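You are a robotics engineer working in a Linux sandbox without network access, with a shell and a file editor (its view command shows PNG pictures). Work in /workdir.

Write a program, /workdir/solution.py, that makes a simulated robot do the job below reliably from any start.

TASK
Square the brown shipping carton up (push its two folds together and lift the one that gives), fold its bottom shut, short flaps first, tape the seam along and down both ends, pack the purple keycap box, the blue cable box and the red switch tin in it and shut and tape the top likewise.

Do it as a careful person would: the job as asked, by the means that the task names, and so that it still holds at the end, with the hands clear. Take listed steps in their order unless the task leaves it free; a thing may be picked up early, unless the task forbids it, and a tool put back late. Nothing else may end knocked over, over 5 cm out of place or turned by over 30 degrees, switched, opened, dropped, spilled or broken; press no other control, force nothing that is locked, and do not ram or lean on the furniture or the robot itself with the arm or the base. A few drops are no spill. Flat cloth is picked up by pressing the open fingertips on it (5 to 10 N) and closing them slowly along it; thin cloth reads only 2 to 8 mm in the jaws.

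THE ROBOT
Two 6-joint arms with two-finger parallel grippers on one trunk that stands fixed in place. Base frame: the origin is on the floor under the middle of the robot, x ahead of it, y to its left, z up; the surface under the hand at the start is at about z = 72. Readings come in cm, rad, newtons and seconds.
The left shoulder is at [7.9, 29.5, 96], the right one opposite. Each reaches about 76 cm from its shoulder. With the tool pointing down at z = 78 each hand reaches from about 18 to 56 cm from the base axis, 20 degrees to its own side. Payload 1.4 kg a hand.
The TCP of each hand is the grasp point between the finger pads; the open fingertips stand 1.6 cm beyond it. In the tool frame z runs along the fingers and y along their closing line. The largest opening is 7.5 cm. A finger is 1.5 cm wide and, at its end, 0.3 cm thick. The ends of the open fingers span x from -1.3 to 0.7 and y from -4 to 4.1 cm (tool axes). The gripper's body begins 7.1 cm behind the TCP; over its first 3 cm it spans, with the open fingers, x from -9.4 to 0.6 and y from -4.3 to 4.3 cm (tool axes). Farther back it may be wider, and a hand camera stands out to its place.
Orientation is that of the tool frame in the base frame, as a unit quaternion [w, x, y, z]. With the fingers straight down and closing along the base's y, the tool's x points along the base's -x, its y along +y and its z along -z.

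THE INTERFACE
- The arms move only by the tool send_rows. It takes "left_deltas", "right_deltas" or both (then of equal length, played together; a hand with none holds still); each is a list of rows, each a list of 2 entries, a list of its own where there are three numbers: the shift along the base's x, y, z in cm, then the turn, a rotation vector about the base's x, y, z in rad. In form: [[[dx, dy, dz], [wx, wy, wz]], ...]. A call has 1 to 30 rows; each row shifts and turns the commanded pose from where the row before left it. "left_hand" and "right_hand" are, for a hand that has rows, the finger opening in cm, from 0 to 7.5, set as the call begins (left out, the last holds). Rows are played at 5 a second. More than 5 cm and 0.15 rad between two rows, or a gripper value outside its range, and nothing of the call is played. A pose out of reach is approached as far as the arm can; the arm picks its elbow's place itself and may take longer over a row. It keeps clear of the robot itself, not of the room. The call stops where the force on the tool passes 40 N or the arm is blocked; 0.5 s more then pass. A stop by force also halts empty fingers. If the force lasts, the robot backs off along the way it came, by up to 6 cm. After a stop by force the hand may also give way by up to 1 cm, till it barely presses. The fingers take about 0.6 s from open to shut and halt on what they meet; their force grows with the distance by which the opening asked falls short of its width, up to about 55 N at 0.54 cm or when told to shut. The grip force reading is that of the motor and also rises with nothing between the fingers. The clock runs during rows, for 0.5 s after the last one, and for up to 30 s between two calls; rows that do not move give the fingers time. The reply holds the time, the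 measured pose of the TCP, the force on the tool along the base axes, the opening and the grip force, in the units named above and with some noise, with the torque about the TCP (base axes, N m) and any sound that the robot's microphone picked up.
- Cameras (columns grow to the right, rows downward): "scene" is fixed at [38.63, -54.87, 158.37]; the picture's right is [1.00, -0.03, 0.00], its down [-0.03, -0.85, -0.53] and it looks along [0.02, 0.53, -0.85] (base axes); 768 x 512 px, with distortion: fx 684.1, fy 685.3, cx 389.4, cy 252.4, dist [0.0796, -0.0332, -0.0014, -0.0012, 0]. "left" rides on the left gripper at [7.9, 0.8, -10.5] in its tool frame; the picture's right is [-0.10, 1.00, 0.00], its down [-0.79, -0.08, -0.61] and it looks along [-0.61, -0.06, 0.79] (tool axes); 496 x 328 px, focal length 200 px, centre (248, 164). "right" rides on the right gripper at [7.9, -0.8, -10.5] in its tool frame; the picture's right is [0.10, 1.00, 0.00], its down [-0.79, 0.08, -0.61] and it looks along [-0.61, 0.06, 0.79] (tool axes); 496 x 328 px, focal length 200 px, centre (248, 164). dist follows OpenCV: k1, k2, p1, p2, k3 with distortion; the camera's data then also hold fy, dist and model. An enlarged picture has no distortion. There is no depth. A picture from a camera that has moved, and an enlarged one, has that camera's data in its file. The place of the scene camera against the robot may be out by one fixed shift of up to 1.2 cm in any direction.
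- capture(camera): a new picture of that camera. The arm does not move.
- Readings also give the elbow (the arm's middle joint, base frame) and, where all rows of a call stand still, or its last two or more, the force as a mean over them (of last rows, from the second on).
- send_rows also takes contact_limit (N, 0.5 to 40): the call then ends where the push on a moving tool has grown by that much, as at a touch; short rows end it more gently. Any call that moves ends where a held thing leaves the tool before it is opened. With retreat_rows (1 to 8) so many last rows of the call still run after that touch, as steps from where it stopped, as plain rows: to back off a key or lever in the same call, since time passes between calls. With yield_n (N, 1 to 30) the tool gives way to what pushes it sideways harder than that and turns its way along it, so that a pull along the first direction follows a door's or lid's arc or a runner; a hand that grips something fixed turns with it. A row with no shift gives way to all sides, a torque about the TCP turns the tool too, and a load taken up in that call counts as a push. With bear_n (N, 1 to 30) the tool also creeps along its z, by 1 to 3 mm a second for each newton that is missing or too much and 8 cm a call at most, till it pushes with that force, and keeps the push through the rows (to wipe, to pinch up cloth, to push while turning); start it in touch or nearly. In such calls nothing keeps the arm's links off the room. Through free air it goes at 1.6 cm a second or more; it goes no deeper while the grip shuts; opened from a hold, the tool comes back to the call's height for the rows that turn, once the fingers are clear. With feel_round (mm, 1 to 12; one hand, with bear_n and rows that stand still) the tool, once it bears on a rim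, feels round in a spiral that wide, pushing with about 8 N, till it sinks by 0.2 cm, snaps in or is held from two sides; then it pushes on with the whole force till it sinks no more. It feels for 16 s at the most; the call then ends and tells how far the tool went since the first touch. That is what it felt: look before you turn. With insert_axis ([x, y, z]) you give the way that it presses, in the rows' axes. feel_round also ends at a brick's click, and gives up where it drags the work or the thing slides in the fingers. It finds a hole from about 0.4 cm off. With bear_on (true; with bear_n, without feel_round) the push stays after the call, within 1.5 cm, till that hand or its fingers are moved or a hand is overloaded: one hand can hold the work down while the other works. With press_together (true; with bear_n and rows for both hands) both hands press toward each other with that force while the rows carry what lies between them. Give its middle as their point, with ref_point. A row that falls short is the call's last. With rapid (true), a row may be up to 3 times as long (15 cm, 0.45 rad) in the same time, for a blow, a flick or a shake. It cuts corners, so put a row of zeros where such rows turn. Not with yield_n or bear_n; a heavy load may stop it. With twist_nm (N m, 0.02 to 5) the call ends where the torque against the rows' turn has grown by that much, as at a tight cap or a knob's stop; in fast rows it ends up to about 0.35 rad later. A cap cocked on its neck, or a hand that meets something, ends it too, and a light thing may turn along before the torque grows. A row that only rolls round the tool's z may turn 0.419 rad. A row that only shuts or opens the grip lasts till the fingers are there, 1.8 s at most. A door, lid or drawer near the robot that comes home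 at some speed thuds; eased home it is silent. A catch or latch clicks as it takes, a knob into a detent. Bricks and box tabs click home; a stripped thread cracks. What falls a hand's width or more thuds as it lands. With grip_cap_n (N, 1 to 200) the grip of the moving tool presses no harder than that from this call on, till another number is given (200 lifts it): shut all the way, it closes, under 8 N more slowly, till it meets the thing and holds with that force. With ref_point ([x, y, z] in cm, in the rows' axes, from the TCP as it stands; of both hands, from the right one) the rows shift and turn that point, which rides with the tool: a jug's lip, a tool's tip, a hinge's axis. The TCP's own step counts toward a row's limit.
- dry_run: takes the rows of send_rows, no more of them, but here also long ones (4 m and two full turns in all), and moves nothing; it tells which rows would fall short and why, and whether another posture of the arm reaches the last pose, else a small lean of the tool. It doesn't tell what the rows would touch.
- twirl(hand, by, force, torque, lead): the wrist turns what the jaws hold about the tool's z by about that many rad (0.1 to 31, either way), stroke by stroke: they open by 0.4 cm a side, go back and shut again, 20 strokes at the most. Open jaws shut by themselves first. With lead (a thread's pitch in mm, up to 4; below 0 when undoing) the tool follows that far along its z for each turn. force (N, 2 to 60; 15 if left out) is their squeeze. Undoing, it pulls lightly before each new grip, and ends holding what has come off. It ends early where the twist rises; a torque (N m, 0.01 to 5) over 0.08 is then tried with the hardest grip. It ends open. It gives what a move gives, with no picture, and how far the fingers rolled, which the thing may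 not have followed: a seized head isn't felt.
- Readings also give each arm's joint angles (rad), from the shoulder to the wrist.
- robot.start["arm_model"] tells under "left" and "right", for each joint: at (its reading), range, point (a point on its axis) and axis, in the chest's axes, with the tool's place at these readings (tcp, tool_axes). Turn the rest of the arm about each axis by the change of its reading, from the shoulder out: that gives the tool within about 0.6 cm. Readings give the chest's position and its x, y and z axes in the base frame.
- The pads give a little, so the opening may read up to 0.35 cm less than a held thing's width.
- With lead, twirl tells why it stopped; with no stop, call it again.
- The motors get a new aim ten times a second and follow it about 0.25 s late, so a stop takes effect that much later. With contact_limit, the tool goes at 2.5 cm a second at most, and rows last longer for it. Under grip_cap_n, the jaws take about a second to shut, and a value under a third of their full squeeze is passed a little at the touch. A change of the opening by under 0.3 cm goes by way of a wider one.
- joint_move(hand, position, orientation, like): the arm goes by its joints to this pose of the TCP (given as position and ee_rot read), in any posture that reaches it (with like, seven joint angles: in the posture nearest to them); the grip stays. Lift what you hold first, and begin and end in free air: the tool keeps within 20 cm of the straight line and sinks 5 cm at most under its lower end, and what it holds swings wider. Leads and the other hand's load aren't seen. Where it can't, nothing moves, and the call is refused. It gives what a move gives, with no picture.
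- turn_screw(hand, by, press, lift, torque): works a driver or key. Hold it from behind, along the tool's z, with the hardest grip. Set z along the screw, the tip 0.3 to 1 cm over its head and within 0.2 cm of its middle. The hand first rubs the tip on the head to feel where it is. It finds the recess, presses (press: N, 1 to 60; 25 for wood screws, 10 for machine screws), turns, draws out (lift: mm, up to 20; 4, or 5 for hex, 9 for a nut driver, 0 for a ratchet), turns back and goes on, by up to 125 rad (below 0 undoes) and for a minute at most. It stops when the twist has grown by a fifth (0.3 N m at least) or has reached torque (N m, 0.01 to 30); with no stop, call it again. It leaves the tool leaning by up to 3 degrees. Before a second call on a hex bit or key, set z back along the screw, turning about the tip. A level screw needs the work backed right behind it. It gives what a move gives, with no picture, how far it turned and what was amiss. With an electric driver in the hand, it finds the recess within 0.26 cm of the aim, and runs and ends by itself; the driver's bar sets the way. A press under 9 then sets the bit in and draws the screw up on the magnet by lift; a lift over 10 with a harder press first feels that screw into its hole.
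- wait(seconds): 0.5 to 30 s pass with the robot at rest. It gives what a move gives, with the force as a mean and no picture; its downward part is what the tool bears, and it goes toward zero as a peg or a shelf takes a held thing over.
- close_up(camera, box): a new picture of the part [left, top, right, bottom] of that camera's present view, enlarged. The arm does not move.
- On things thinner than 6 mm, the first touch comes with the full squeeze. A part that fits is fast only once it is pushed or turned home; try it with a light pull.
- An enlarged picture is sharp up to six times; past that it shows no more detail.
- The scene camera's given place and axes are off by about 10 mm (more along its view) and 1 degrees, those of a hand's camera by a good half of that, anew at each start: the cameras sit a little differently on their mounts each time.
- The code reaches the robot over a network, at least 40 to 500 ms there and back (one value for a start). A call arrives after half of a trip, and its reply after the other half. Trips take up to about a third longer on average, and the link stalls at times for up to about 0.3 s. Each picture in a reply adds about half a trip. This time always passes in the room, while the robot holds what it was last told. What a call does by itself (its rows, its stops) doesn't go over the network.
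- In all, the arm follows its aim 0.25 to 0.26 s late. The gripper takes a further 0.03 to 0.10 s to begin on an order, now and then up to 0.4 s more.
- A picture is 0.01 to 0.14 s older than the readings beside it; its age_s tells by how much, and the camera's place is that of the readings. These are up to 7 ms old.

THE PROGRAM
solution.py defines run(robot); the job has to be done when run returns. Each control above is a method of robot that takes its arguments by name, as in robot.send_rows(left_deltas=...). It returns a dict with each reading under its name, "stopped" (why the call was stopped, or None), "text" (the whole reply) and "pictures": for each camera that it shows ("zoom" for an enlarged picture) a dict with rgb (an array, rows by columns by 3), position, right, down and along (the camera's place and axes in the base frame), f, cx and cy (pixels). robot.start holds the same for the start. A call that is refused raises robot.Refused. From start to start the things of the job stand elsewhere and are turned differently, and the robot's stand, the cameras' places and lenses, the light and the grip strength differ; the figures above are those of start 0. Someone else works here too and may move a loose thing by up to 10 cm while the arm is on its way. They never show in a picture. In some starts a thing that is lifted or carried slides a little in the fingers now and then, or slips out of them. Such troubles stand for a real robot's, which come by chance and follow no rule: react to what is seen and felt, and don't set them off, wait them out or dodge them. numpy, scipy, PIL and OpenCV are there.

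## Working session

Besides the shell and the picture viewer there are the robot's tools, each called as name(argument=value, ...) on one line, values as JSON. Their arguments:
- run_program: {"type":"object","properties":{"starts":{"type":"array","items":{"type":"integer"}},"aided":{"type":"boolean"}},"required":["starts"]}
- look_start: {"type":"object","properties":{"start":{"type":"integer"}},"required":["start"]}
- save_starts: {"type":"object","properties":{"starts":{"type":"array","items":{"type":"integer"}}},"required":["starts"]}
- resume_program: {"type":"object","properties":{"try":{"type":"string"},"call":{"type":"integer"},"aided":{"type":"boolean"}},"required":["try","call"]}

Start 0 reads:
clock: 0.0
left_position: [33.08, 21.44, 96.59]
left_ee_rot: [0.0, 0.002, 1.0, -0.005]
left_wrist_force: [0.2, 0.6, -0.2]
left_ft_torque: [-0.02, 0.0, 0.02]
left_finger_gap: 7.5
left_grasp_force: 0.0
left_joint angles: [0.262, 0.204, 0.0, 1.655, 1.279, 1.56, 0.258]
left_elbow: [13.1, 28.1, 121.89]
right_position: [25.86, -8.1, 99.05]
right_ee_rot: [-0.002, -0.006, 1.0, 0.005]
right_wrist_force: [-0.1, -1.3, -0.9]
right_ft_torque: [-0.02, 0.0, 0.0]
right_finger_gap: 7.5
right_grasp_force: 0.1
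right_joint angles: [0.731, 0.208, 0.0, 1.553, 1.375, 1.562, 0.719]
right_elbow: [11.5, -25.01, 121.81]
chest position: [0.01, -0.01, 96.0]
chest axes: [[1.0, -0.0004, 0.0], [0.0004, 1.0, 0.0], [0.0, 0.0, 1.0]]
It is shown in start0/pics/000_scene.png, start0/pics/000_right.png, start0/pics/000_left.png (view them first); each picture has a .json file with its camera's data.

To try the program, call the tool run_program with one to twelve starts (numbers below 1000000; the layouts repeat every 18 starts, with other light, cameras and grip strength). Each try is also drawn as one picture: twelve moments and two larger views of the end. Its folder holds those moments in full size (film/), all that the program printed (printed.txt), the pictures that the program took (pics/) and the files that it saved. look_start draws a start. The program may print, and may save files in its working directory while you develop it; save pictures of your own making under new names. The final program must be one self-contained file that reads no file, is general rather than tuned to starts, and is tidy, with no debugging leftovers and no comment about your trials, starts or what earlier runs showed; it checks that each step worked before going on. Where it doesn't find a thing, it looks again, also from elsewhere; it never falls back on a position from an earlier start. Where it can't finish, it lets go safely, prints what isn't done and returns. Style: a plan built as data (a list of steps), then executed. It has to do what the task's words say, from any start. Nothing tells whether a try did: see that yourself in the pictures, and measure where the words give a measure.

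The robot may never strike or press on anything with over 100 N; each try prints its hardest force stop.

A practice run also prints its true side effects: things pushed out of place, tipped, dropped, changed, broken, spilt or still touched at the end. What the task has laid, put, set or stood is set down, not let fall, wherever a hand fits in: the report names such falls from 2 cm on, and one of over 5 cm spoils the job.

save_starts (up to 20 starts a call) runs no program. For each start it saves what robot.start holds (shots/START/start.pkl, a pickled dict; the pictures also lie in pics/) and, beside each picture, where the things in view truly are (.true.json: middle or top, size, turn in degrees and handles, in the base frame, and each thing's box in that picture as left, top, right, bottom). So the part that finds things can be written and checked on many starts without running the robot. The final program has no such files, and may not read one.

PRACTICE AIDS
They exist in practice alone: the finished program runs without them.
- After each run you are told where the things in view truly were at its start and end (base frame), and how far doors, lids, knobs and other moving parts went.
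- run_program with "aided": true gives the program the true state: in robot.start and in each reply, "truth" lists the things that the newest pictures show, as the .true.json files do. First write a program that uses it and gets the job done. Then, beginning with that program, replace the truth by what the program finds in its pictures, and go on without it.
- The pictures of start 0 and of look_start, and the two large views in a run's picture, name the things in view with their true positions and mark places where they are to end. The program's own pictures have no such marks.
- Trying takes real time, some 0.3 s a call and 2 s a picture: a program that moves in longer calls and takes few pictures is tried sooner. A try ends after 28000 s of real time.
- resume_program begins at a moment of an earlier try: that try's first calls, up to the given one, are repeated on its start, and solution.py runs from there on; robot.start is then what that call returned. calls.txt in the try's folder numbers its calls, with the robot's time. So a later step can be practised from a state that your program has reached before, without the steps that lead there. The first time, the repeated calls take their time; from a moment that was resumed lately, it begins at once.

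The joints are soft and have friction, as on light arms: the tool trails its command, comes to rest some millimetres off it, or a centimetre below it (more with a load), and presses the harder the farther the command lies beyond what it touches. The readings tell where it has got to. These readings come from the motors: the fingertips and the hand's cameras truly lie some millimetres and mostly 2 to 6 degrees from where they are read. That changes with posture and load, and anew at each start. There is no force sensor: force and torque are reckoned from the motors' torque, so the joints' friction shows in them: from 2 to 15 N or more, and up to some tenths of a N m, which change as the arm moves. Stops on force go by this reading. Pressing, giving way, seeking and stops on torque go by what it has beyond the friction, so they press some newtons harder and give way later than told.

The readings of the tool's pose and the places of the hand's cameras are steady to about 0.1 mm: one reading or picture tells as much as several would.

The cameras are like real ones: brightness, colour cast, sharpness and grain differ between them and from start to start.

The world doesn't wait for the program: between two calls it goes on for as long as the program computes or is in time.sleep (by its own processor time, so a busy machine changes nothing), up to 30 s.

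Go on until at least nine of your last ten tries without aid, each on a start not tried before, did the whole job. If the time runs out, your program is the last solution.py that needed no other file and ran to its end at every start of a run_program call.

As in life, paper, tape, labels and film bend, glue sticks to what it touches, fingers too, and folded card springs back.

```bash
cd /workdir && ls -laR . | head -50 && cat start0/pics/*.json; nproc; free -g; python3 -V
```

```text
.:
total 16
drwxr-xr-x  4 agent agent 4096 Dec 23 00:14 .
drwxr-xr-x 22 root  root  4096 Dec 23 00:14 ..
drwxr-xr-x  2 agent agent 4096 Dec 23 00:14 pics
drwxr-xr-x  3 agent agent 4096 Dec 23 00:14 start0

./pics:
total 8
drwxr-xr-x 2 agent agent 4096 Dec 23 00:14 .
drwxr-xr-x 4 agent agent 4096 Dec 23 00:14 ..

./start0:
total 12
drwxr-xr-x 3 agent agent 4096 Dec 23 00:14 .
drwxr-xr-x 4 agent agent 4096 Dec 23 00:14 ..
drwxr-xr-x 2 agent agent 4096 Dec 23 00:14 pics

./start0/pics:
total 1032
drwxr-xr-x 2 agent agent   4096 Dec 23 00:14 .
drwxr-xr-x 3 agent agent   4096 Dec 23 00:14 ..
-rw-r--r-- 1 agent agent    197 Jan  1  1970 000_left.json
-rw-r--r-- 1 agent agent 270563 Jan  1  1970 000_left.png
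-rw-r--r-- 1 agent agent    195 Jan  1  1970 000_right.json
-rw-r--r-- 1 agent agent 234784 Jan  1  1970 000_right.png
-rw-r--r-- 1 agent agent    276 Jan  1  1970 000_scene.json
-rw-r--r-- 1 agent agent 521760 Jan  1  1970 000_scene.png
{"position": [25.14, 22.33, 107.19], "right": [0.1006, 0.9949, -0.0108], "down": [0.7874, -0.073, 0.6122], "along": [0.6082, -0.0701, -0.7907], "f": 200.0, "cx": 248.0, "cy": 164.0, "age_s": 0.055}{"position": [17.91, -9.08, 109.58], "right": [-0.1093, 0.994, 0.0097], "down": [0.7887, 0.0808, 0.6094], "along": [0.6049, 0.0743, -0.7928], "f": 200.0, "cx": 248.0, "cy": 164.0, "age_s": 0.037}{"position": [38.63, -54.87, 158.37], "right": [0.9996, -0.0295, 0.0], "down": [-0.025, -0.8491, -0.5276], "along": [0.0155, 0.5274, -0.8495], "f": 684.1, "cx": 389.4, "cy": 252.4, "fy": 685.3, "dist": [0.0796, -0.0332, -0.0014, -0.0012, 0], "model": "radial", "age_s": 0.026}2
               total        used        free      shared  buff/cache   available
Mem:               3           0           3           0           0           3
Swap:              0           0           0
Python 3.13.15
```

View /workdir/start0/pics/000_scene.png

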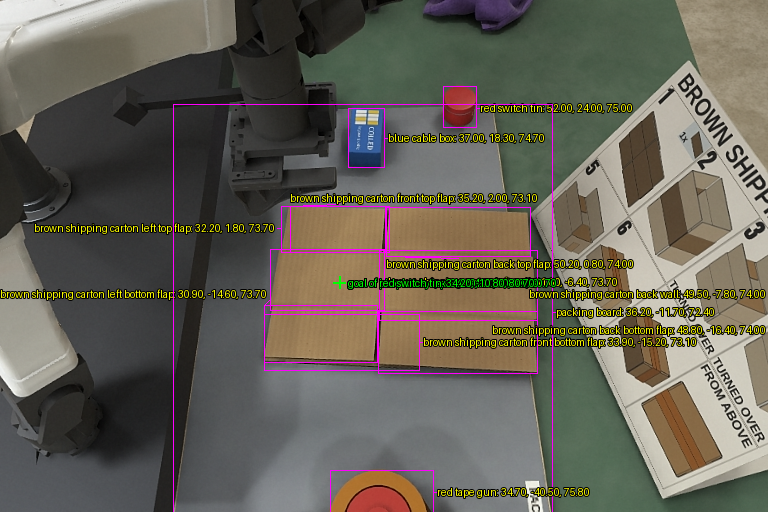

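View /workdir/start0/pics/000_right.png

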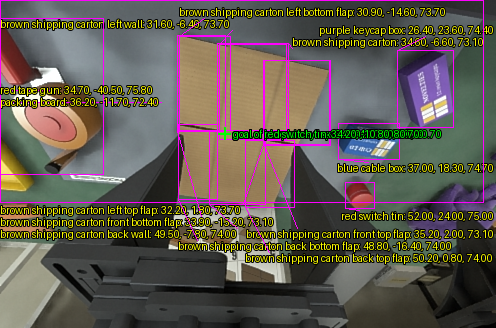

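View /workdir/start0/pics/000_left.png

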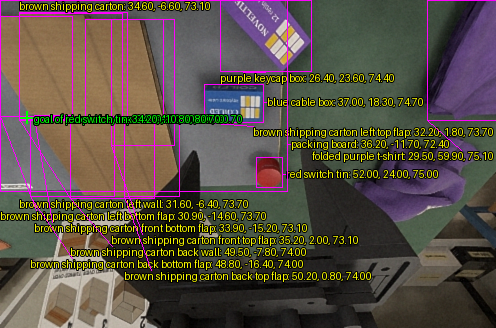

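save_starts(starts=[0,1,2,3,4,5,6,7,8,9,10,11,12,13,14,15,16,17])

```text
shots/0: start.pkl, pics/000_scene.true.json, pics/000_right.true.json, pics/000_left.true.json
shots/1: start.pkl, pics/000_scene.true.json, pics/000_right.true.json, pics/000_left.true.json
shots/2: start.pkl, pics/000_scene.true.json, pics/000_right.true.json, pics/000_left.true.json
shots/3: start.pkl, pics/000_scene.true.json, pics/000_right.true.json, pics/000_left.true.json
shots/4: start.pkl, pics/000_scene.true.json, pics/000_right.true.json, pics/000_left.true.json
shots/5: start.pkl, pics/000_scene.true.json, pics/000_right.true.json, pics/000_left.true.json
shots/6: start.pkl, pics/000_scene.true.json, pics/000_right.true.json, pics/000_left.true.json
shots/7: start.pkl, pics/000_scene.true.json, pics/000_right.true.json, pics/000_left.true.json
shots/8: start.pkl, pics/000_scene.true.json, pics/000_right.true.json, pics/000_left.true.json
shots/9: start.pkl, pics/000_scene.true.json, pics/000_right.true.json, pics/000_left.true.json
shots/10: start.pkl, pics/000_scene.true.json, pics/000_right.true.json, pics/000_left.true.json
shots/11: start.pkl, pics/000_scene.true.json, pics/000_right.true.json, pics/000_left.true.json
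shots/12: start.pkl, pics/000_scene.true.json, pics/000_right.true.json, pics/000_left.true.json
shots/13: start.pkl, pics/000_scene.true.json, pics/000_right.true.json, pics/000_left.true.json
shots/14: start.pkl, pics/000_scene.true.json, pics/000_right.true.json, pics/000_left.true.json
shots/15: start.pkl, pics/000_scene.true.json, pics/000_right.true.json, pics/000_left.true.json
shots/16: start.pkl, pics/000_scene.true.json, pics/000_right.true.json, pics/000_left.true.json
shots/17: start.pkl, pics/000_scene.true.json, pics/000_right.true.json, pics/000_left.true.json
```

look_start(start=1)

```text
clock: 0.0
left_position: [36.67, 13.99, 94.23]
left_ee_rot: [0.0, 0.006, 1.0, -0.007]
left_wrist_force: [-0.3, 0.8, 0.4]
left_ft_torque: [-0.03, 0.0, -0.05]
left_finger_gap: 7.49
left_grasp_force: 0.1
left_joint angles: [0.424, 0.44, 0.0, 1.435, 1.26, 1.557, 0.41]
left_elbow: [18.11, 24.5, 119.9]
right_position: [34.85, -18.13, 94.22]
right_ee_rot: [0.0, -0.003, 1.0, 0.007]
right_wrist_force: [-0.3, 1.2, -0.8]
right_ft_torque: [0.02, 0.03, 0.02]
right_finger_gap: 7.49
right_grasp_force: 0.1
right_joint angles: [0.339, 0.314, 0.0, 1.609, 1.213, 1.559, 0.332]
right_elbow: [15.61, -26.59, 121.1]
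chest position: [-0.01, -0.0, 96.0]
chest axes: [[1.0, -0.0004, 0.0], [0.0004, 1.0, 0.0], [0.0, 0.0, 1.0]]
pictures: runs/002_start1/pics/000_scene.png, runs/002_start1/pics/000_right.png, runs/002_start1/pics/000_left.png
```

```bash
cd /workdir && ls -R shots/0 && for c in scene right left; do python3 -c "
import json
d=json.load(open('shots/0/pics/000_$c.true.json'))
print(type(d))
for t in (d if isinstance(d,list) else d.items()): print(t)
"; done; python3 -c "
import pickle
d=pickle.load(open('shots/0/start.pkl','rb'))
for k,v in d.items():
    if k=='pictures':
        for c,p in v.items(): print(c,{a:(b if a!='rgb' else b.shape) for a,b in p.items()})
    else: print(k,v)
"; pip list 2>/dev/null
```

```text
shots/0:
pics
start.pkl

shots/0/pics:
000_left.json
000_left.png
000_left.true.json
000_right.json
000_right.png
000_right.true.json
000_scene.json
000_scene.png
000_scene.true.json
<class 'dict'>
('time_s', 0.0)
('things', [{'name': 'brown shipping carton', 'centre': [34.6, -6.6, 73.1], 'size': [21.0, 9.6, 0.4], 'yaw': -4.0, 'tilt': 0, 'foot_top_z': [72.9, 73.2]}, {'name': 'purple keycap box', 'centre': [26.4, 23.6, 74.4], 'size': [11.5, 5.2, 3.0], 'yaw': -135.0, 'tilt': 0, 'foot_top_z': [72.9, 75.9]}, {'name': 'brown shipping carton inside', 'top': [34.2, -10.8, 80.7], 'size': [19.8, 13.8], 'yaw': -4.0}, {'name': 'blue cable box', 'centre': [37.0, 18.3, 74.7], 'size': [9.0, 5.0, 3.6], 'yaw': -94.0, 'tilt': 0, 'foot_top_z': [72.9, 76.5], 'box': [348, 108, 384, 167]}, {'name': 'red switch tin', 'centre': [52.0, 24.0, 75.0], 'size': [5.2, 5.2, 4.2], 'yaw': 99.0, 'tilt': 0, 'foot_top_z': [72.9, 77.1], 'box': [443, 86, 476, 127]}, {'name': 'brown shipping carton left wall', 'centre': [31.6, -6.4, 73.7], 'moves': 'turns', 'axis': [-0.08, -1.0, 0.0], 'pivot': [39.0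, -7.0, 73.8], 'now': 2.0, 'shut_open': [90.0, 0.0], 'box': [270, 249, 384, 310]}, {'name': 'brown shipping carton left bottom flap', 'centre': [30.9, -14.6, 73.7], 'handles': [[33.1, -17.8, 73.8]], 'moves': 'turns', 'axis': [1.0, -0.08, 0.03], 'pivot': [31.2, -10.8, 73.7], 'now': 0.0, 'shut_open': [90.0, 0.0], 'box': [264, 305, 377, 362]}, {'name': 'brown shipping carton left top flap', 'centre': [32.2, 1.8, 73.7], 'handles': [[32.4, 4.8, 73.7]], 'moves': 'turns', 'axis': [-1.0, 0.08, -0.03], 'pivot': [31.9, -2.0, 73.7], 'now': 0.0, 'shut_open': [90.0, 0.0], 'box': [281, 206, 385, 252]}, {'name': 'brown shipping carton front bottom flap', 'centre': [33.9, -15.2, 73.1], 'handles': [[30.3, -17.9, 73.1]], 'moves': 'turns', 'axis': [-1.0, 0.08, 0.0], 'pivot': [34.2, -11.4, 73.1], 'now': 0.0, 'shut_open': [90.0, 0.0], 'box': [264, 314, 419, 370]}, {'name': 'packing board', 'centre': [36.2, -11.7, 72.4], 'size': [76.0, 44.0, 0.9], 'yaw': -90.0, 'tilt': 0, 'foot_top_z': [72.0, 72.9], 'box': [173, 104, 552, 516]}, {'name': 'brown shipping carton front top flap', 'centre': [35.2, 2.0, 73.1], 'handles': [[35.5, 5.0, 73.1]], 'moves': 'turns', 'axis': [1.0, -0.08, 0.0], 'pivot': [34.9, -1.8, 73.1], 'now': 0.0, 'shut_open': [90.0, 0.0], 'box': [290, 206, 389, 252]}, {'name': 'brown shipping carton back wall', 'centre': [49.5, -7.8, 74.0], 'moves': 'turns', 'axis': [-0.08, -1.0, 0.0], 'pivot': [60.0, -8.6, 73.8], 'now': 178.0, 'shut_open': [90.0, 0.0], 'box': [379, 250, 537, 320]}, {'name': 'brown shipping carton back bottom flap', 'centre': [48.8, -16.4, 74.0], 'handles': [[52.0, -19.6, 74.0]], 'moves': 'turns', 'axis': [1.0, -0.08, 0.0], 'pivot': [49.1, -12.6, 74.0], 'now': 0.0, 'shut_open': [90.0, 0.0], 'box': [378, 311, 537, 373]}, {'name': 'brown shipping carton back top flap',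 'centre': [50.2, 0.8, 74.0], 'handles': [[50.4, 3.8, 74.0]], 'moves': 'turns', 'axis': [-1.0, 0.08, 0.0], 'pivot': [49.9, -3.0, 74.0], 'now': 0.0, 'shut_open': [90.0, 0.0], 'box': [386, 207, 530, 256]}, {'name': 'red tape gun', 'centre': [34.7, -40.5, 75.8], 'size': [30.7, 12.5, 5.8], 'yaw': 5.0, 'tilt': 0, 'foot_top_z': [72.9, 78.7], 'handles': [[25.5, -43.1, 75.8]], 'box': [330, 470, 433, 514]}, {'name': 'folded purple t-shirt', 'centre': [29.5, 59.9, 75.1], 'size': [21.5, 24.4, 2.1], 'yaw': -89.0, 'tilt': 0, 'foot_top_z': [74.1, 76.1]}])
<class 'dict'>
('time_s', 0.0)
('things', [{'name': 'brown shipping carton', 'centre': [34.6, -6.6, 73.1], 'size': [21.0, 9.6, 0.4], 'yaw': -4.0, 'tilt': 0, 'foot_top_z': [72.9, 73.2], 'box': [217, 43, 288, 130]}, {'name': 'purple keycap box', 'centre': [26.4, 23.6, 74.4], 'size': [11.5, 5.2, 3.0], 'yaw': -135.0, 'tilt': 0, 'foot_top_z': [72.9, 75.9], 'box': [397, 50, 453, 127]}, {'name': 'brown shipping carton inside', 'top': [34.2, -10.8, 80.7], 'size': [19.8, 13.8], 'yaw': -4.0}, {'name': 'blue cable box', 'centre': [37.0, 18.3, 74.7], 'size': [9.0, 5.0, 3.6], 'yaw': -94.0, 'tilt': 0, 'foot_top_z': [72.9, 76.5], 'box': [338, 123, 399, 159]}, {'name': 'red switch tin', 'centre': [52.0, 24.0, 75.0], 'size': [5.2, 5.2, 4.2], 'yaw': 99.0, 'tilt': 0, 'foot_top_z': [72.9, 77.1], 'box': [345, 182, 374, 208]}, {'name': 'brown shipping carton left wall', 'centre': [31.6, -6.4, 73.7], 'moves': 'turns', 'axis': [-0.08, -1.0, 0.0], 'pivot': [39.0, -7.0, 73.8], 'now': 2.0, 'shut_open': [90.0, 0.0], 'box': [219, 44, 286, 139]}, {'name': 'brown shipping carton left bottom flap', 'centre': [30.9, -14.6, 73.7], 'handles': [[33.1, -17.8, 73.8]], 'moves': 'turns', 'axis': [1.0, -0.08, 0.03], 'pivot': [31.2, -10.8, 73.7], 'now': 0.0, 'shut_open': [90.0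, 0.0], 'box': [179, 36, 230, 130]}, {'name': 'brown shipping carton left top flap', 'centre': [32.2, 1.8, 73.7], 'handles': [[32.4, 4.8, 73.7]], 'moves': 'turns', 'axis': [-1.0, 0.08, -0.03], 'pivot': [31.9, -2.0, 73.7], 'now': 0.0, 'shut_open': [90.0, 0.0], 'box': [263, 60, 329, 144]}, {'name': 'brown shipping carton front bottom flap', 'centre': [33.9, -15.2, 73.1], 'handles': [[30.3, -17.9, 73.1]], 'moves': 'turns', 'axis': [-1.0, 0.08, 0.0], 'pivot': [34.2, -11.4, 73.1], 'now': 0.0, 'shut_open': [90.0, 0.0], 'box': [177, 35, 225, 131]}, {'name': 'packing board', 'centre': [36.2, -11.7, 72.4], 'size': [76.0, 44.0, 0.9], 'yaw': -90.0, 'tilt': 0, 'foot_top_z': [72.0, 72.9], 'box': [0, 0, 483, 202]}, {'name': 'brown shipping carton front top flap', 'centre': [35.2, 2.0, 73.1], 'handles': [[35.5, 5.0, 73.1]], 'moves': 'turns', 'axis': [1.0, -0.08, 0.0], 'pivot': [34.9, -1.8, 73.1], 'now': 0.0, 'shut_open': [90.0, 0.0], 'box': [264, 60, 330, 145]}, {'name': 'brown shipping carton back wall', 'centre': [49.5, -7.8, 74.0], 'moves': 'turns', 'axis': [-0.08, -1.0, 0.0], 'pivot': [60.0, -8.6, 73.8], 'now': 178.0, 'shut_open': [90.0, 0.0], 'box': [209, 130, 265, 204]}, {'name': 'brown shipping carton back bottom flap', 'centre': [48.8, -16.4, 74.0], 'handles': [[52.0, -19.6, 74.0]], 'moves': 'turns', 'axis': [1.0, -0.08, 0.0], 'pivot': [49.1, -12.6, 74.0], 'now': 0.0, 'shut_open': [90.0, 0.0], 'box': [178, 124, 217, 199]}, {'name': 'brown shipping carton back top flap', 'centre': [50.2, 0.8, 74.0], 'handles': [[50.4, 3.8, 74.0]], 'moves': 'turns', 'axis': [-1.0, 0.08, 0.0], 'pivot': [49.9, -3.0, 74.0], 'now': 0.0, 'shut_open': [90.0, 0.0], 'box': [245, 140, 294, 207]}, {'name': 'red tape gun', 'centre': [34.7, -40.5, 75.8], 'size': [30.7, 12.5, 5.8], 'yaw': 5.0, 'tilt': 0, 'foot_top_z':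 [72.9, 78.7], 'handles': [[25.5, -43.1, 75.8]], 'box': [0, 18, 103, 174]}, {'name': 'folded purple t-shirt', 'centre': [29.5, 59.9, 75.1], 'size': [21.5, 24.4, 2.1], 'yaw': -89.0, 'tilt': 0, 'foot_top_z': [74.1, 76.1]}])
<class 'dict'>
('time_s', 0.0)
('things', [{'name': 'brown shipping carton', 'centre': [34.6, -6.6, 73.1], 'size': [21.0, 9.6, 0.4], 'yaw': -4.0, 'tilt': 0, 'foot_top_z': [72.9, 73.2], 'box': [19, 12, 127, 120]}, {'name': 'purple keycap box', 'centre': [26.4, 23.6, 74.4], 'size': [11.5, 5.2, 3.0], 'yaw': -135.0, 'tilt': 0, 'foot_top_z': [72.9, 75.9], 'box': [220, 0, 311, 71]}, {'name': 'brown shipping carton inside', 'top': [34.2, -10.8, 80.7], 'size': [19.8, 13.8], 'yaw': -4.0}, {'name': 'blue cable box', 'centre': [37.0, 18.3, 74.7], 'size': [9.0, 5.0, 3.6], 'yaw': -94.0, 'tilt': 0, 'foot_top_z': [72.9, 76.5], 'box': [204, 84, 263, 122]}, {'name': 'red switch tin', 'centre': [52.0, 24.0, 75.0], 'size': [5.2, 5.2, 4.2], 'yaw': 99.0, 'tilt': 0, 'foot_top_z': [72.9, 77.1], 'box': [256, 157, 282, 187]}, {'name': 'brown shipping carton left wall', 'centre': [31.6, -6.4, 73.7], 'moves': 'turns', 'axis': [-0.08, -1.0, 0.0], 'pivot': [39.0, -7.0, 73.8], 'now': 2.0, 'shut_open': [90.0, 0.0], 'box': [19, 13, 122, 119]}, {'name': 'brown shipping carton left bottom flap', 'centre': [30.9, -14.6, 73.7], 'handles': [[33.1, -17.8, 73.8]], 'moves': 'turns', 'axis': [1.0, -0.08, 0.03], 'pivot': [31.2, -10.8, 73.7], 'now': 0.0, 'shut_open': [90.0, 0.0], 'box': [0, 16, 72, 116]}, {'name': 'brown shipping carton left top flap', 'centre': [32.2, 1.8, 73.7], 'handles': [[32.4, 4.8, 73.7]], 'moves': 'turns', 'axis': [-1.0, 0.08, -0.03], 'pivot': [31.9, -2.0, 73.7], 'now': 0.0, 'shut_open': [90.0, 0.0], 'box': [85, 19, 163, 119]}, {'name': 'brown shipping carton front bottom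 flap', 'centre': [33.9, -15.2, 73.1], 'handles': [[30.3, -17.9, 73.1]], 'moves': 'turns', 'axis': [-1.0, 0.08, 0.0], 'pivot': [34.2, -11.4, 73.1], 'now': 0.0, 'shut_open': [90.0, 0.0], 'box': [34, 115, 71, 118]}, {'name': 'packing board', 'centre': [36.2, -11.7, 72.4], 'size': [76.0, 44.0, 0.9], 'yaw': -90.0, 'tilt': 0, 'foot_top_z': [72.0, 72.9], 'box': [0, 0, 287, 191]}, {'name': 'brown shipping carton front top flap', 'centre': [35.2, 2.0, 73.1], 'handles': [[35.5, 5.0, 73.1]], 'moves': 'turns', 'axis': [1.0, -0.08, 0.0], 'pivot': [34.9, -1.8, 73.1], 'now': 0.0, 'shut_open': [90.0, 0.0], 'box': [111, 19, 174, 145]}, {'name': 'brown shipping carton back wall', 'centre': [49.5, -7.8, 74.0], 'moves': 'turns', 'axis': [-0.08, -1.0, 0.0], 'pivot': [60.0, -8.6, 73.8], 'now': 178.0, 'shut_open': [90.0, 0.0], 'box': [70, 116, 154, 198]}, {'name': 'brown shipping carton back bottom flap', 'centre': [48.8, -16.4, 74.0], 'handles': [[52.0, -19.6, 74.0]], 'moves': 'turns', 'axis': [1.0, -0.08, 0.0], 'pivot': [49.1, -12.6, 74.0], 'now': 0.0, 'shut_open': [90.0, 0.0], 'box': [30, 117, 114, 196]}, {'name': 'brown shipping carton back top flap', 'centre': [50.2, 0.8, 74.0], 'handles': [[50.4, 3.8, 74.0]], 'moves': 'turns', 'axis': [-1.0, 0.08, 0.0], 'pivot': [49.9, -3.0, 74.0], 'now': 0.0, 'shut_open': [90.0, 0.0], 'box': [124, 120, 179, 196]}, {'name': 'red tape gun', 'centre': [34.7, -40.5, 75.8], 'size': [30.7, 12.5, 5.8], 'yaw': 5.0, 'tilt': 0, 'foot_top_z': [72.9, 78.7], 'handles': [[25.5, -43.1, 75.8]]}, {'name': 'folded purple t-shirt', 'centre': [29.5, 59.9, 75.1], 'size': [21.5, 24.4, 2.1], 'yaw': -89.0, 'tilt': 0, 'foot_top_z': [74.1, 76.1], 'box': [427, 0, 496, 120]}])
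stopped None
text clock: 0.0
left_position: [33.08, 21.44, 96.59]
left_ee_rot: [0.0, 0.002, 1.0, -0.005]
left_wrist_force: [0.2, 0.6, -0.2]
left_ft_torque: [-0.02, 0.0, 0.02]
left_finger_gap: 7.5
left_grasp_force: 0.0
left_joint angles: [0.262, 0.204, 0.0, 1.655, 1.279, 1.56, 0.258]
left_elbow: [13.1, 28.1, 121.89]
right_position: [25.86, -8.1, 99.05]
right_ee_rot: [-0.002, -0.006, 1.0, 0.005]
right_wrist_force: [-0.1, -1.3, -0.9]
right_ft_torque: [-0.02, 0.0, 0.0]
right_finger_gap: 7.5
right_grasp_force: 0.1
right_joint angles: [0.731, 0.208, 0.0, 1.553, 1.375, 1.562, 0.719]
right_elbow: [11.5, -25.01, 121.81]
chest position: [0.01, -0.01, 96.0]
chest axes: [[1.0, -0.0004, 0.0], [0.0004, 1.0, 0.0], [0.0, 0.0, 1.0]]
clock 0.0
left_position [33.08, 21.44, 96.59]
left_ee_rot [0.0, 0.002, 1.0, -0.005]
left_wrist_force [0.2, 0.6, -0.2]
left_ft_torque [-0.02, 0.0, 0.02]
left_finger_gap 7.5
left_grasp_force 0.0
left_joint angles [0.262, 0.204, 0.0, 1.655, 1.279, 1.56, 0.258]
left_elbow [13.1, 28.1, 121.89]
right_position [25.86, -8.1, 99.05]
right_ee_rot [-0.002, -0.006, 1.0, 0.005]
right_wrist_force [-0.1, -1.3, -0.9]
right_ft_torque [-0.02, 0.0, 0.0]
right_finger_gap 7.5
right_grasp_force 0.1
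right_joint angles [0.731, 0.208, 0.0, 1.553, 1.375, 1.562, 0.719]
right_elbow [11.5, -25.01, 121.81]
chest position [0.01, -0.01, 96.0]
chest axes [[1.0, -0.0004, 0.0], [0.0004, 1.0, 0.0], [0.0, 0.0, 1.0]]
scene {'position': array([ 38.63, -54.87, 158.37]), 'right': array([ 0.9996, -0.0295,  0.    ]), 'down': array([-0.025 , -0.8491, -0.5276]), 'along': array([ 0.0155,  0.5274, -0.8495]), 'f': 684.1, 'cx': 389.4, 'cy': 252.4, 'fy': 685.3, 'dist': array([ 0.0796, -0.0332, -0.0014, -0.0012,  0.    ]), 'model': 'radial', 'age_s': 0.026, 'rgb': (512, 768, 3)}
right {'position': array([ 17.91,  -9.08, 109.58]), 'right': array([-0.1093,  0.994 ,  0.0097]), 'down': array([0.7887, 0.0808, 0.6094]), 'along': array([ 0.6049,  0.0743, -0.7928]), 'f': 200.0, 'cx': 248.0, 'cy': 164.0, 'age_s': 0.037, 'rgb': (328, 496, 3)}
left {'position': array([ 25.14,  22.33, 107.19]), 'right': array([ 0.1006,  0.9949, -0.0108]), 'down': array([ 0.7874, -0.073 ,  0.6122]), 'along': array([ 0.6082, -0.0701, -0.7907]), 'f': 200.0, 'cx': 248.0, 'cy': 164.0, 'age_s': 0.055, 'rgb': (328, 496, 3)}
arm_model {'left': {'at': [0.2611, 0.2042, 0.0, 1.65544, 1.2788, 1.56067, 0.25779], 'range': [[-2.58309, 3.01942], [-1.53589, 2.05949], [0.0, 0.0], [0.03491, 3.05433], [-1.53589, 1.53589], [0.03491, 3.10669], [-2.05949, 2.05949]], 'point': [[6.0, 30.0, -4.09], [7.93, 29.48, 0.0], [7.93, 29.48, 0.0], [13.1, 28.1, 25.85], [37.44, 21.59, 24.62], [41.28, 20.57, 17.24], [37.47, 21.55, 13.69]], 'axis': [[0.0, 0.0, -1.0], [0.2582, 0.9661, 0.0], [0.0, 0.0, 0.0], [0.2582, 0.9661, 0.0], [0.2582, 0.9661, 0.0], [0.9661, -0.2582, 0.0032], [-0.0004, 0.0107, 0.9999]], 'slides': [False, False, False, False, False, False, False], 'tcp': [33.07, 21.43, 0.59], 'tool_axes': [[-1.0, 0.0034, -0.0005], [0.0034, 0.9999, -0.0107], [0.0004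, -0.0107, -0.9999]]}, 'right': {'at': [0.73112, 0.20752, 0.0, 1.55404, 1.37584, 1.56155, 0.71908], 'range': [[-2.58309, 3.01942], [-1.53589, 2.05949], [0.0, 0.0], [0.03491, 3.05433], [-1.53589, 1.53589], [0.03491, 3.10669], [-2.05949, 2.05949]], 'point': [[6.0, -30.0, -4.09], [7.49, -28.66, 0.0], [7.49, -28.66, 0.0], [11.54, -25.03, 25.83], [30.29, -8.21, 27.08], [33.26, -5.56, 19.7], [30.3, -8.16, 16.15]], 'axis': [[0.0, 0.0, 1.0], [-0.6677, 0.7445, 0.0], [0.0, 0.0, 0.0], [-0.6677, 0.7445, 0.0], [-0.6677, 0.7445, 0.0], [-0.7445, -0.6677, -0.0042], [-0.0031, 0.0097, -0.9999]], 'slides': [False, False, False, False, False, False, False], 'tcp': [25.86, -8.08, 3.06], 'tool_axes': [[-0.9999, -0.0119, 0.0029], [-0.0119, 0.9999, 0.0097], [-0.0031, 0.0097, -0.9999]]}}
```

```bash
cd /workdir && mkdir -p tmp && cat > tmp/mont.py <<'E'
import pickle,json,numpy as np
from PIL import Image
for part in range(2):
    ims=[]
    for s in range(part*9,part*9+9):
        d=pickle.load(open(f'shots/{s}/start.pkl','rb'))
        ims.append(d['pictures']['scene']['rgb'])
    m=np.vstack([np.hstack(ims[i*3:i*3+3]) for i in range(3)])
    Image.fromarray(m).resize((1920,1280)).save(f'tmp/m{part}.png')
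for s in range(18):
    t=json.load(open(f'shots/{s}/pics/000_scene.true.json'))['things']
    print('--',s)
    for x in t:
        n=x['name']
        if 'flap' in n or 'wall' in n: continue
        print('  ',n,x.get('centre',x.get('top')),x.get('size'),x.get('yaw'),x.get('handles',''))
E
python3 tmp/mont.py
```

```text
-- 0
   brown shipping carton [34.6, -6.6, 73.1] [21.0, 9.6, 0.4] -4.0 
   purple keycap box [26.4, 23.6, 74.4] [11.5, 5.2, 3.0] -135.0 
   brown shipping carton inside [34.2, -10.8, 80.7] [19.8, 13.8] -4.0 
   blue cable box [37.0, 18.3, 74.7] [9.0, 5.0, 3.6] -94.0 
   red switch tin [52.0, 24.0, 75.0] [5.2, 5.2, 4.2] 99.0 
   packing board [36.2, -11.7, 72.4] [76.0, 44.0, 0.9] -90.0 
   red tape gun [34.7, -40.5, 75.8] [30.7, 12.5, 5.8] 5.0 [[25.5, -43.1, 75.8]]
   folded purple t-shirt [29.5, 59.9, 75.1] [21.5, 24.4, 2.1] -89.0 
-- 1
   brown shipping carton [32.3, -9.1, 73.1] [21.0, 9.6, 0.4] -92.0 
   purple keycap box [34.6, 15.6, 74.4] [11.5, 5.2, 3.0] 166.0 
   brown shipping carton inside [28.1, -8.9, 80.7] [19.8, 13.8] -92.0 
   blue cable box [49.7, 6.5, 74.7] [9.0, 5.0, 3.6] -175.0 
   red switch tin [48.9, 23.9, 74.7] [5.2, 5.2, 4.2] 150.0 
   packing board [37.0, -15.3, 72.4] [76.0, 44.0, 0.9] -92.0 
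-- 2
   brown shipping carton [45.0, -8.3, 73.1] [21.0, 9.6, 0.4] -93.0 
   purple keycap box [39.6, 21.6, 74.4] [11.5, 5.2, 3.0] -46.0 
   brown shipping carton inside [40.8, -8.1, 80.7] [19.8, 13.8] -93.0 
   blue cable box [66.3, 14.8, 74.7] [9.0, 5.0, 3.6] -93.0 
   red switch tin [58.4, 8.2, 75.0] [5.2, 5.2, 4.2] -68.0 
   folded purple t-shirt [39.5, 59.9, 75.1] [21.5, 24.4, 2.1] -89.0 
   folded purple t-shirt [39.2, 60.2, 73.0] [21.5, 24.4, 2.1] -91.0 
   packing board [47.6, -15.9, 72.4] [76.0, 44.0, 0.9] -93.0 
-- 3
   purple keycap box [36.8, 5.3, 74.4] [11.5, 5.2, 3.0] 102.0 
   brown shipping carton inside [42.8, -19.1, 80.7] [19.8, 13.8] -87.0 
   blue cable box [47.7, -1.8, 74.7] [9.0, 5.0, 3.6] -39.0 
   red switch tin [61.6, 2.9, 75.0] [5.2, 5.2, 4.2] 13.0 
   packing board [48.0, -25.4, 72.4] [76.0, 44.0, 0.9] -91.0 
-- 4
   purple keycap box [48.4, 21.3, 74.2] [11.5, 5.2, 3.0] 127.0 
   brown shipping carton inside [34.2, -11.1, 80.7] [19.8, 13.8] -90.0 
   blue cable box [42.9, 7.6, 74.7] [9.0, 5.0, 3.6] -68.0 
   red switch tin [54.6, 3.0, 75.0] [5.2, 5.2, 4.2] 14.0 
   folded purple t-shirt [34.5, 54.9, 75.1] [21.5, 24.4, 2.1] -89.0 
   folded purple t-shirt [34.2, 55.2, 73.0] [21.5, 24.4, 2.1] -91.0 
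   packing board [41.3, -18.6, 72.4] [76.0, 44.0, 0.9] -90.0 
-- 5
   purple keycap box [38.4, 8.3, 74.4] [11.5, 5.2, 3.0] 178.0 
   brown shipping carton inside [44.7, -17.2, 80.7] [19.8, 13.8] -89.0 
   blue cable box [51.5, 3.7, 74.7] [9.0, 5.0, 3.6] 100.0 
   red switch tin [59.0, 12.2, 75.0] [5.2, 5.2, 4.2] -10.0 
   packing board [52.1, -24.6, 72.4] [76.0, 44.0, 0.9] -89.0 
-- 6
   brown shipping carton [34.1, -14.3, 73.1] [21.0, 9.6, 0.4] -80.0 
   purple keycap box [24.6, 6.9, 74.4] [11.5, 5.2, 3.0] 166.0 
   brown shipping carton inside [29.9, -15.0, 80.7] [19.8, 13.8] -80.0 
   blue cable box [32.8, 17.0, 74.5] [9.0, 5.0, 3.6] -94.0 
   red switch tin [48.1, 10.8, 75.0] [5.2, 5.2, 4.2] 36.0 
   packing board [37.4, -22.9, 72.4] [76.0, 44.0, 0.9] -92.0 
   red tape gun [34.9, -51.6, 75.8] [30.7, 12.5, 5.8] 3.0 [[25.6, -53.8, 75.8]]
   carton leaflet [76.5, -12.0, 85.3] [42.0, 19.3, 26.5] -101.0 
-- 7
   brown shipping carton [37.9, -19.7, 73.1] [21.0, 9.6, 0.4] -90.0 
   purple keycap box [39.7, 6.3, 74.4] [11.5, 5.2, 3.0] 39.0 
   brown shipping carton inside [33.7, -19.7, 80.7] [19.8, 13.8] -90.0 
   blue cable box [58.0, 3.8, 74.7] [9.0, 5.0, 3.6] 92.0 
   red switch tin [27.9, -3.7, 75.0] [5.2, 5.2, 4.2] 162.0 
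   packing board [40.8, -27.3, 72.4] [76.0, 44.0, 0.9] -90.0 
-- 8
   brown shipping carton [34.3, -20.6, 73.1] [21.0, 9.6, 0.4] -92.0 
   purple keycap box [26.3, -2.0, 74.4] [11.5, 5.2, 3.0] -55.0 
   brown shipping carton inside [30.1, -20.4, 80.7] [19.8, 13.8] -92.0 
   blue cable box [34.3, 11.5, 74.4] [9.0, 5.0, 3.6] -18.0 
   red switch tin [48.0, -3.7, 75.0] [5.2, 5.2, 4.2] 14.0 
   packing board [37.0, -28.2, 72.4] [76.0, 44.0, 0.9] -92.0 
-- 9
   brown shipping carton [35.5, -10.0, 73.1] [21.0, 9.6, 0.4] -24.0 
   purple keycap box [27.7, 22.7, 74.2] [11.5, 5.2, 3.0] 172.0 
   brown shipping carton inside [33.8, -13.8, 80.7] [19.8, 13.8] -24.0 
   blue cable box [57.6, 15.2, 74.7] [9.0, 5.0, 3.6] -169.0 
   red switch tin [47.6, 9.6, 75.0] [5.2, 5.2, 4.2] 110.0 
   packing board [38.2, -16.3, 72.4] [76.0, 44.0, 0.9] -91.0 
   folded purple t-shirt [29.5, 59.9, 75.1] [21.5, 24.4, 2.1] -89.0 
-- 10
   brown shipping carton [44.5, -6.3, 73.1] [21.0, 9.6, 0.4] -91.0 
   purple keycap box [36.7, 18.2, 74.4] [11.5, 5.2, 3.0] 145.0 
   brown shipping carton inside [40.3, -6.3, 80.7] [19.8, 13.8] -91.0 
   blue cable box [50.1, 26.3, 74.4] [9.0, 5.0, 3.6] 38.0 
   red switch tin [54.0, 14.3, 75.0] [5.2, 5.2, 4.2] -171.0 
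   packing board [47.3, -13.9, 72.4] [76.0, 44.0, 0.9] -91.0 
-- 11
   brown shipping carton [46.7, -13.6, 73.1] [21.0, 9.6, 0.4] -46.0 
   purple keycap box [43.1, 14.8, 74.4] [11.5, 5.2, 3.0] -11.0 
   brown shipping carton inside [43.7, -16.5, 80.7] [19.8, 13.8] -46.0 
   blue cable box [54.8, 18.5, 74.6] [9.0, 5.0, 3.6] -67.0 
   red switch tin [33.4, 6.0, 75.0] [5.2, 5.2, 4.2] 11.0 
   packing board [48.0, -19.9, 72.4] [76.0, 44.0, 0.9] -92.0 
   red tape gun [45.6, -48.7, 75.8] [30.7, 12.5, 5.8] 3.0 [[36.3, -51.0, 75.8]]
   folded purple t-shirt [39.5, 54.9, 75.1] [21.5, 24.4, 2.1] -89.0 
-- 12
   brown shipping carton [40.3, -2.2, 73.1] [21.0, 9.6, 0.4] -93.0 
   purple keycap box [42.1, 16.5, 74.4] [11.5, 5.2, 3.0] 171.0 
   brown shipping carton inside [36.1, -1.9, 80.7] [19.8, 13.8] -93.0 
   blue cable box [46.9, 29.9, 74.5] [9.0, 5.0, 3.6] -113.0 
   red switch tin [60.3, 24.0, 75.0] [5.2, 5.2, 4.2] -89.0 
   packing board [42.9, -9.9, 72.4] [76.0, 44.0, 0.9] -93.0 
-- 13
   purple keycap box [40.3, 8.5, 74.4] [11.5, 5.2, 3.0] 102.0 
   brown shipping carton inside [34.3, -13.7, 80.7] [19.8, 13.8] -88.0 
   blue cable box [58.6, 2.8, 74.7] [9.0, 5.0, 3.6] -100.0 
   red switch tin [29.1, 11.1, 75.0] [5.2, 5.2, 4.2] 50.0 
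   folded purple t-shirt [34.5, 54.9, 75.1] [21.5, 24.4, 2.1] -89.0 
   folded purple t-shirt [34.2, 55.2, 73.0] [21.5, 24.4, 2.1] -91.0 
   packing board [41.8, -21.0, 72.4] [76.0, 44.0, 0.9] -88.0 
-- 14
   purple keycap box [35.2, 11.8, 74.4] [11.5, 5.2, 3.0] 154.0 
   brown shipping carton inside [31.4, -10.9, 80.7] [19.8, 13.8] -99.0 
   blue cable box [49.5, 12.6, 74.7] [9.0, 5.0, 3.6] 4.0 
   red switch tin [54.0, -3.8, 75.0] [5.2, 5.2, 4.2] 119.0 
   folded purple t-shirt [29.5, 49.9, 75.1] [21.5, 24.4, 2.1] -89.0 
   folded purple t-shirt [29.2, 50.2, 73.0] [21.5, 24.4, 2.1] -91.0 
   purple t-shirt [58.1, 45.1, 74.4] None None 
   packing board [37.9, -24.3, 72.4] [76.0, 44.0, 0.9] -92.0 
-- 15
   purple keycap box [24.3, 26.3, 74.4] [11.5, 5.2, 3.0] -11.0 
   brown shipping carton inside [40.0, 2.7, 80.7] [19.8, 13.8] -97.0 
   blue cable box [23.3, 9.6, 74.7] [9.0, 5.0, 3.6] -172.0 
   red switch tin [43.3, 25.2, 75.0] [5.2, 5.2, 4.2] -83.0 
   packing board [37.0, -5.0, 72.4] [76.0, 44.0, 0.9] -89.0 
-- 16
   brown shipping carton [34.0, -14.4, 73.1] [21.0, 9.6, 0.4] -89.0 
   purple keycap box [26.7, 13.3, 74.4] [11.5, 5.2, 3.0] -118.0 
   brown shipping carton inside [29.8, -14.5, 80.7] [19.8, 13.8] -89.0 
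   blue cable box [37.8, 13.1, 74.7] [9.0, 5.0, 3.6] 113.0 
   red switch tin [53.6, 13.6, 75.0] [5.2, 5.2, 4.2] 8.0 
   packing board [37.1, -21.9, 72.4] [76.0, 44.0, 0.9] -89.0 
   folded purple t-shirt [29.5, 54.9, 75.1] [21.5, 24.4, 2.1] -89.0 
   red tape gun [35.7, -50.7, 75.8] [30.7, 12.5, 5.8] 6.0 [[26.6, -53.3, 75.8]]
-- 17
   brown shipping carton [34.0, -5.8, 73.1] [21.0, 9.6, 0.4] -90.0 
   purple keycap box [36.7, 23.8, 74.4] [11.5, 5.2, 3.0] -54.0 
   brown shipping carton inside [29.8, -5.8, 80.7] [19.8, 13.8] -90.0 
   blue cable box [44.5, 11.5, 74.7] [9.0, 5.0, 3.6] -34.0 
   red switch tin [51.9, 21.0, 75.0] [5.2, 5.2, 4.2] -50.0 
   packing board [37.0, -13.3, 72.4] [76.0, 44.0, 0.9] -90.0 
```

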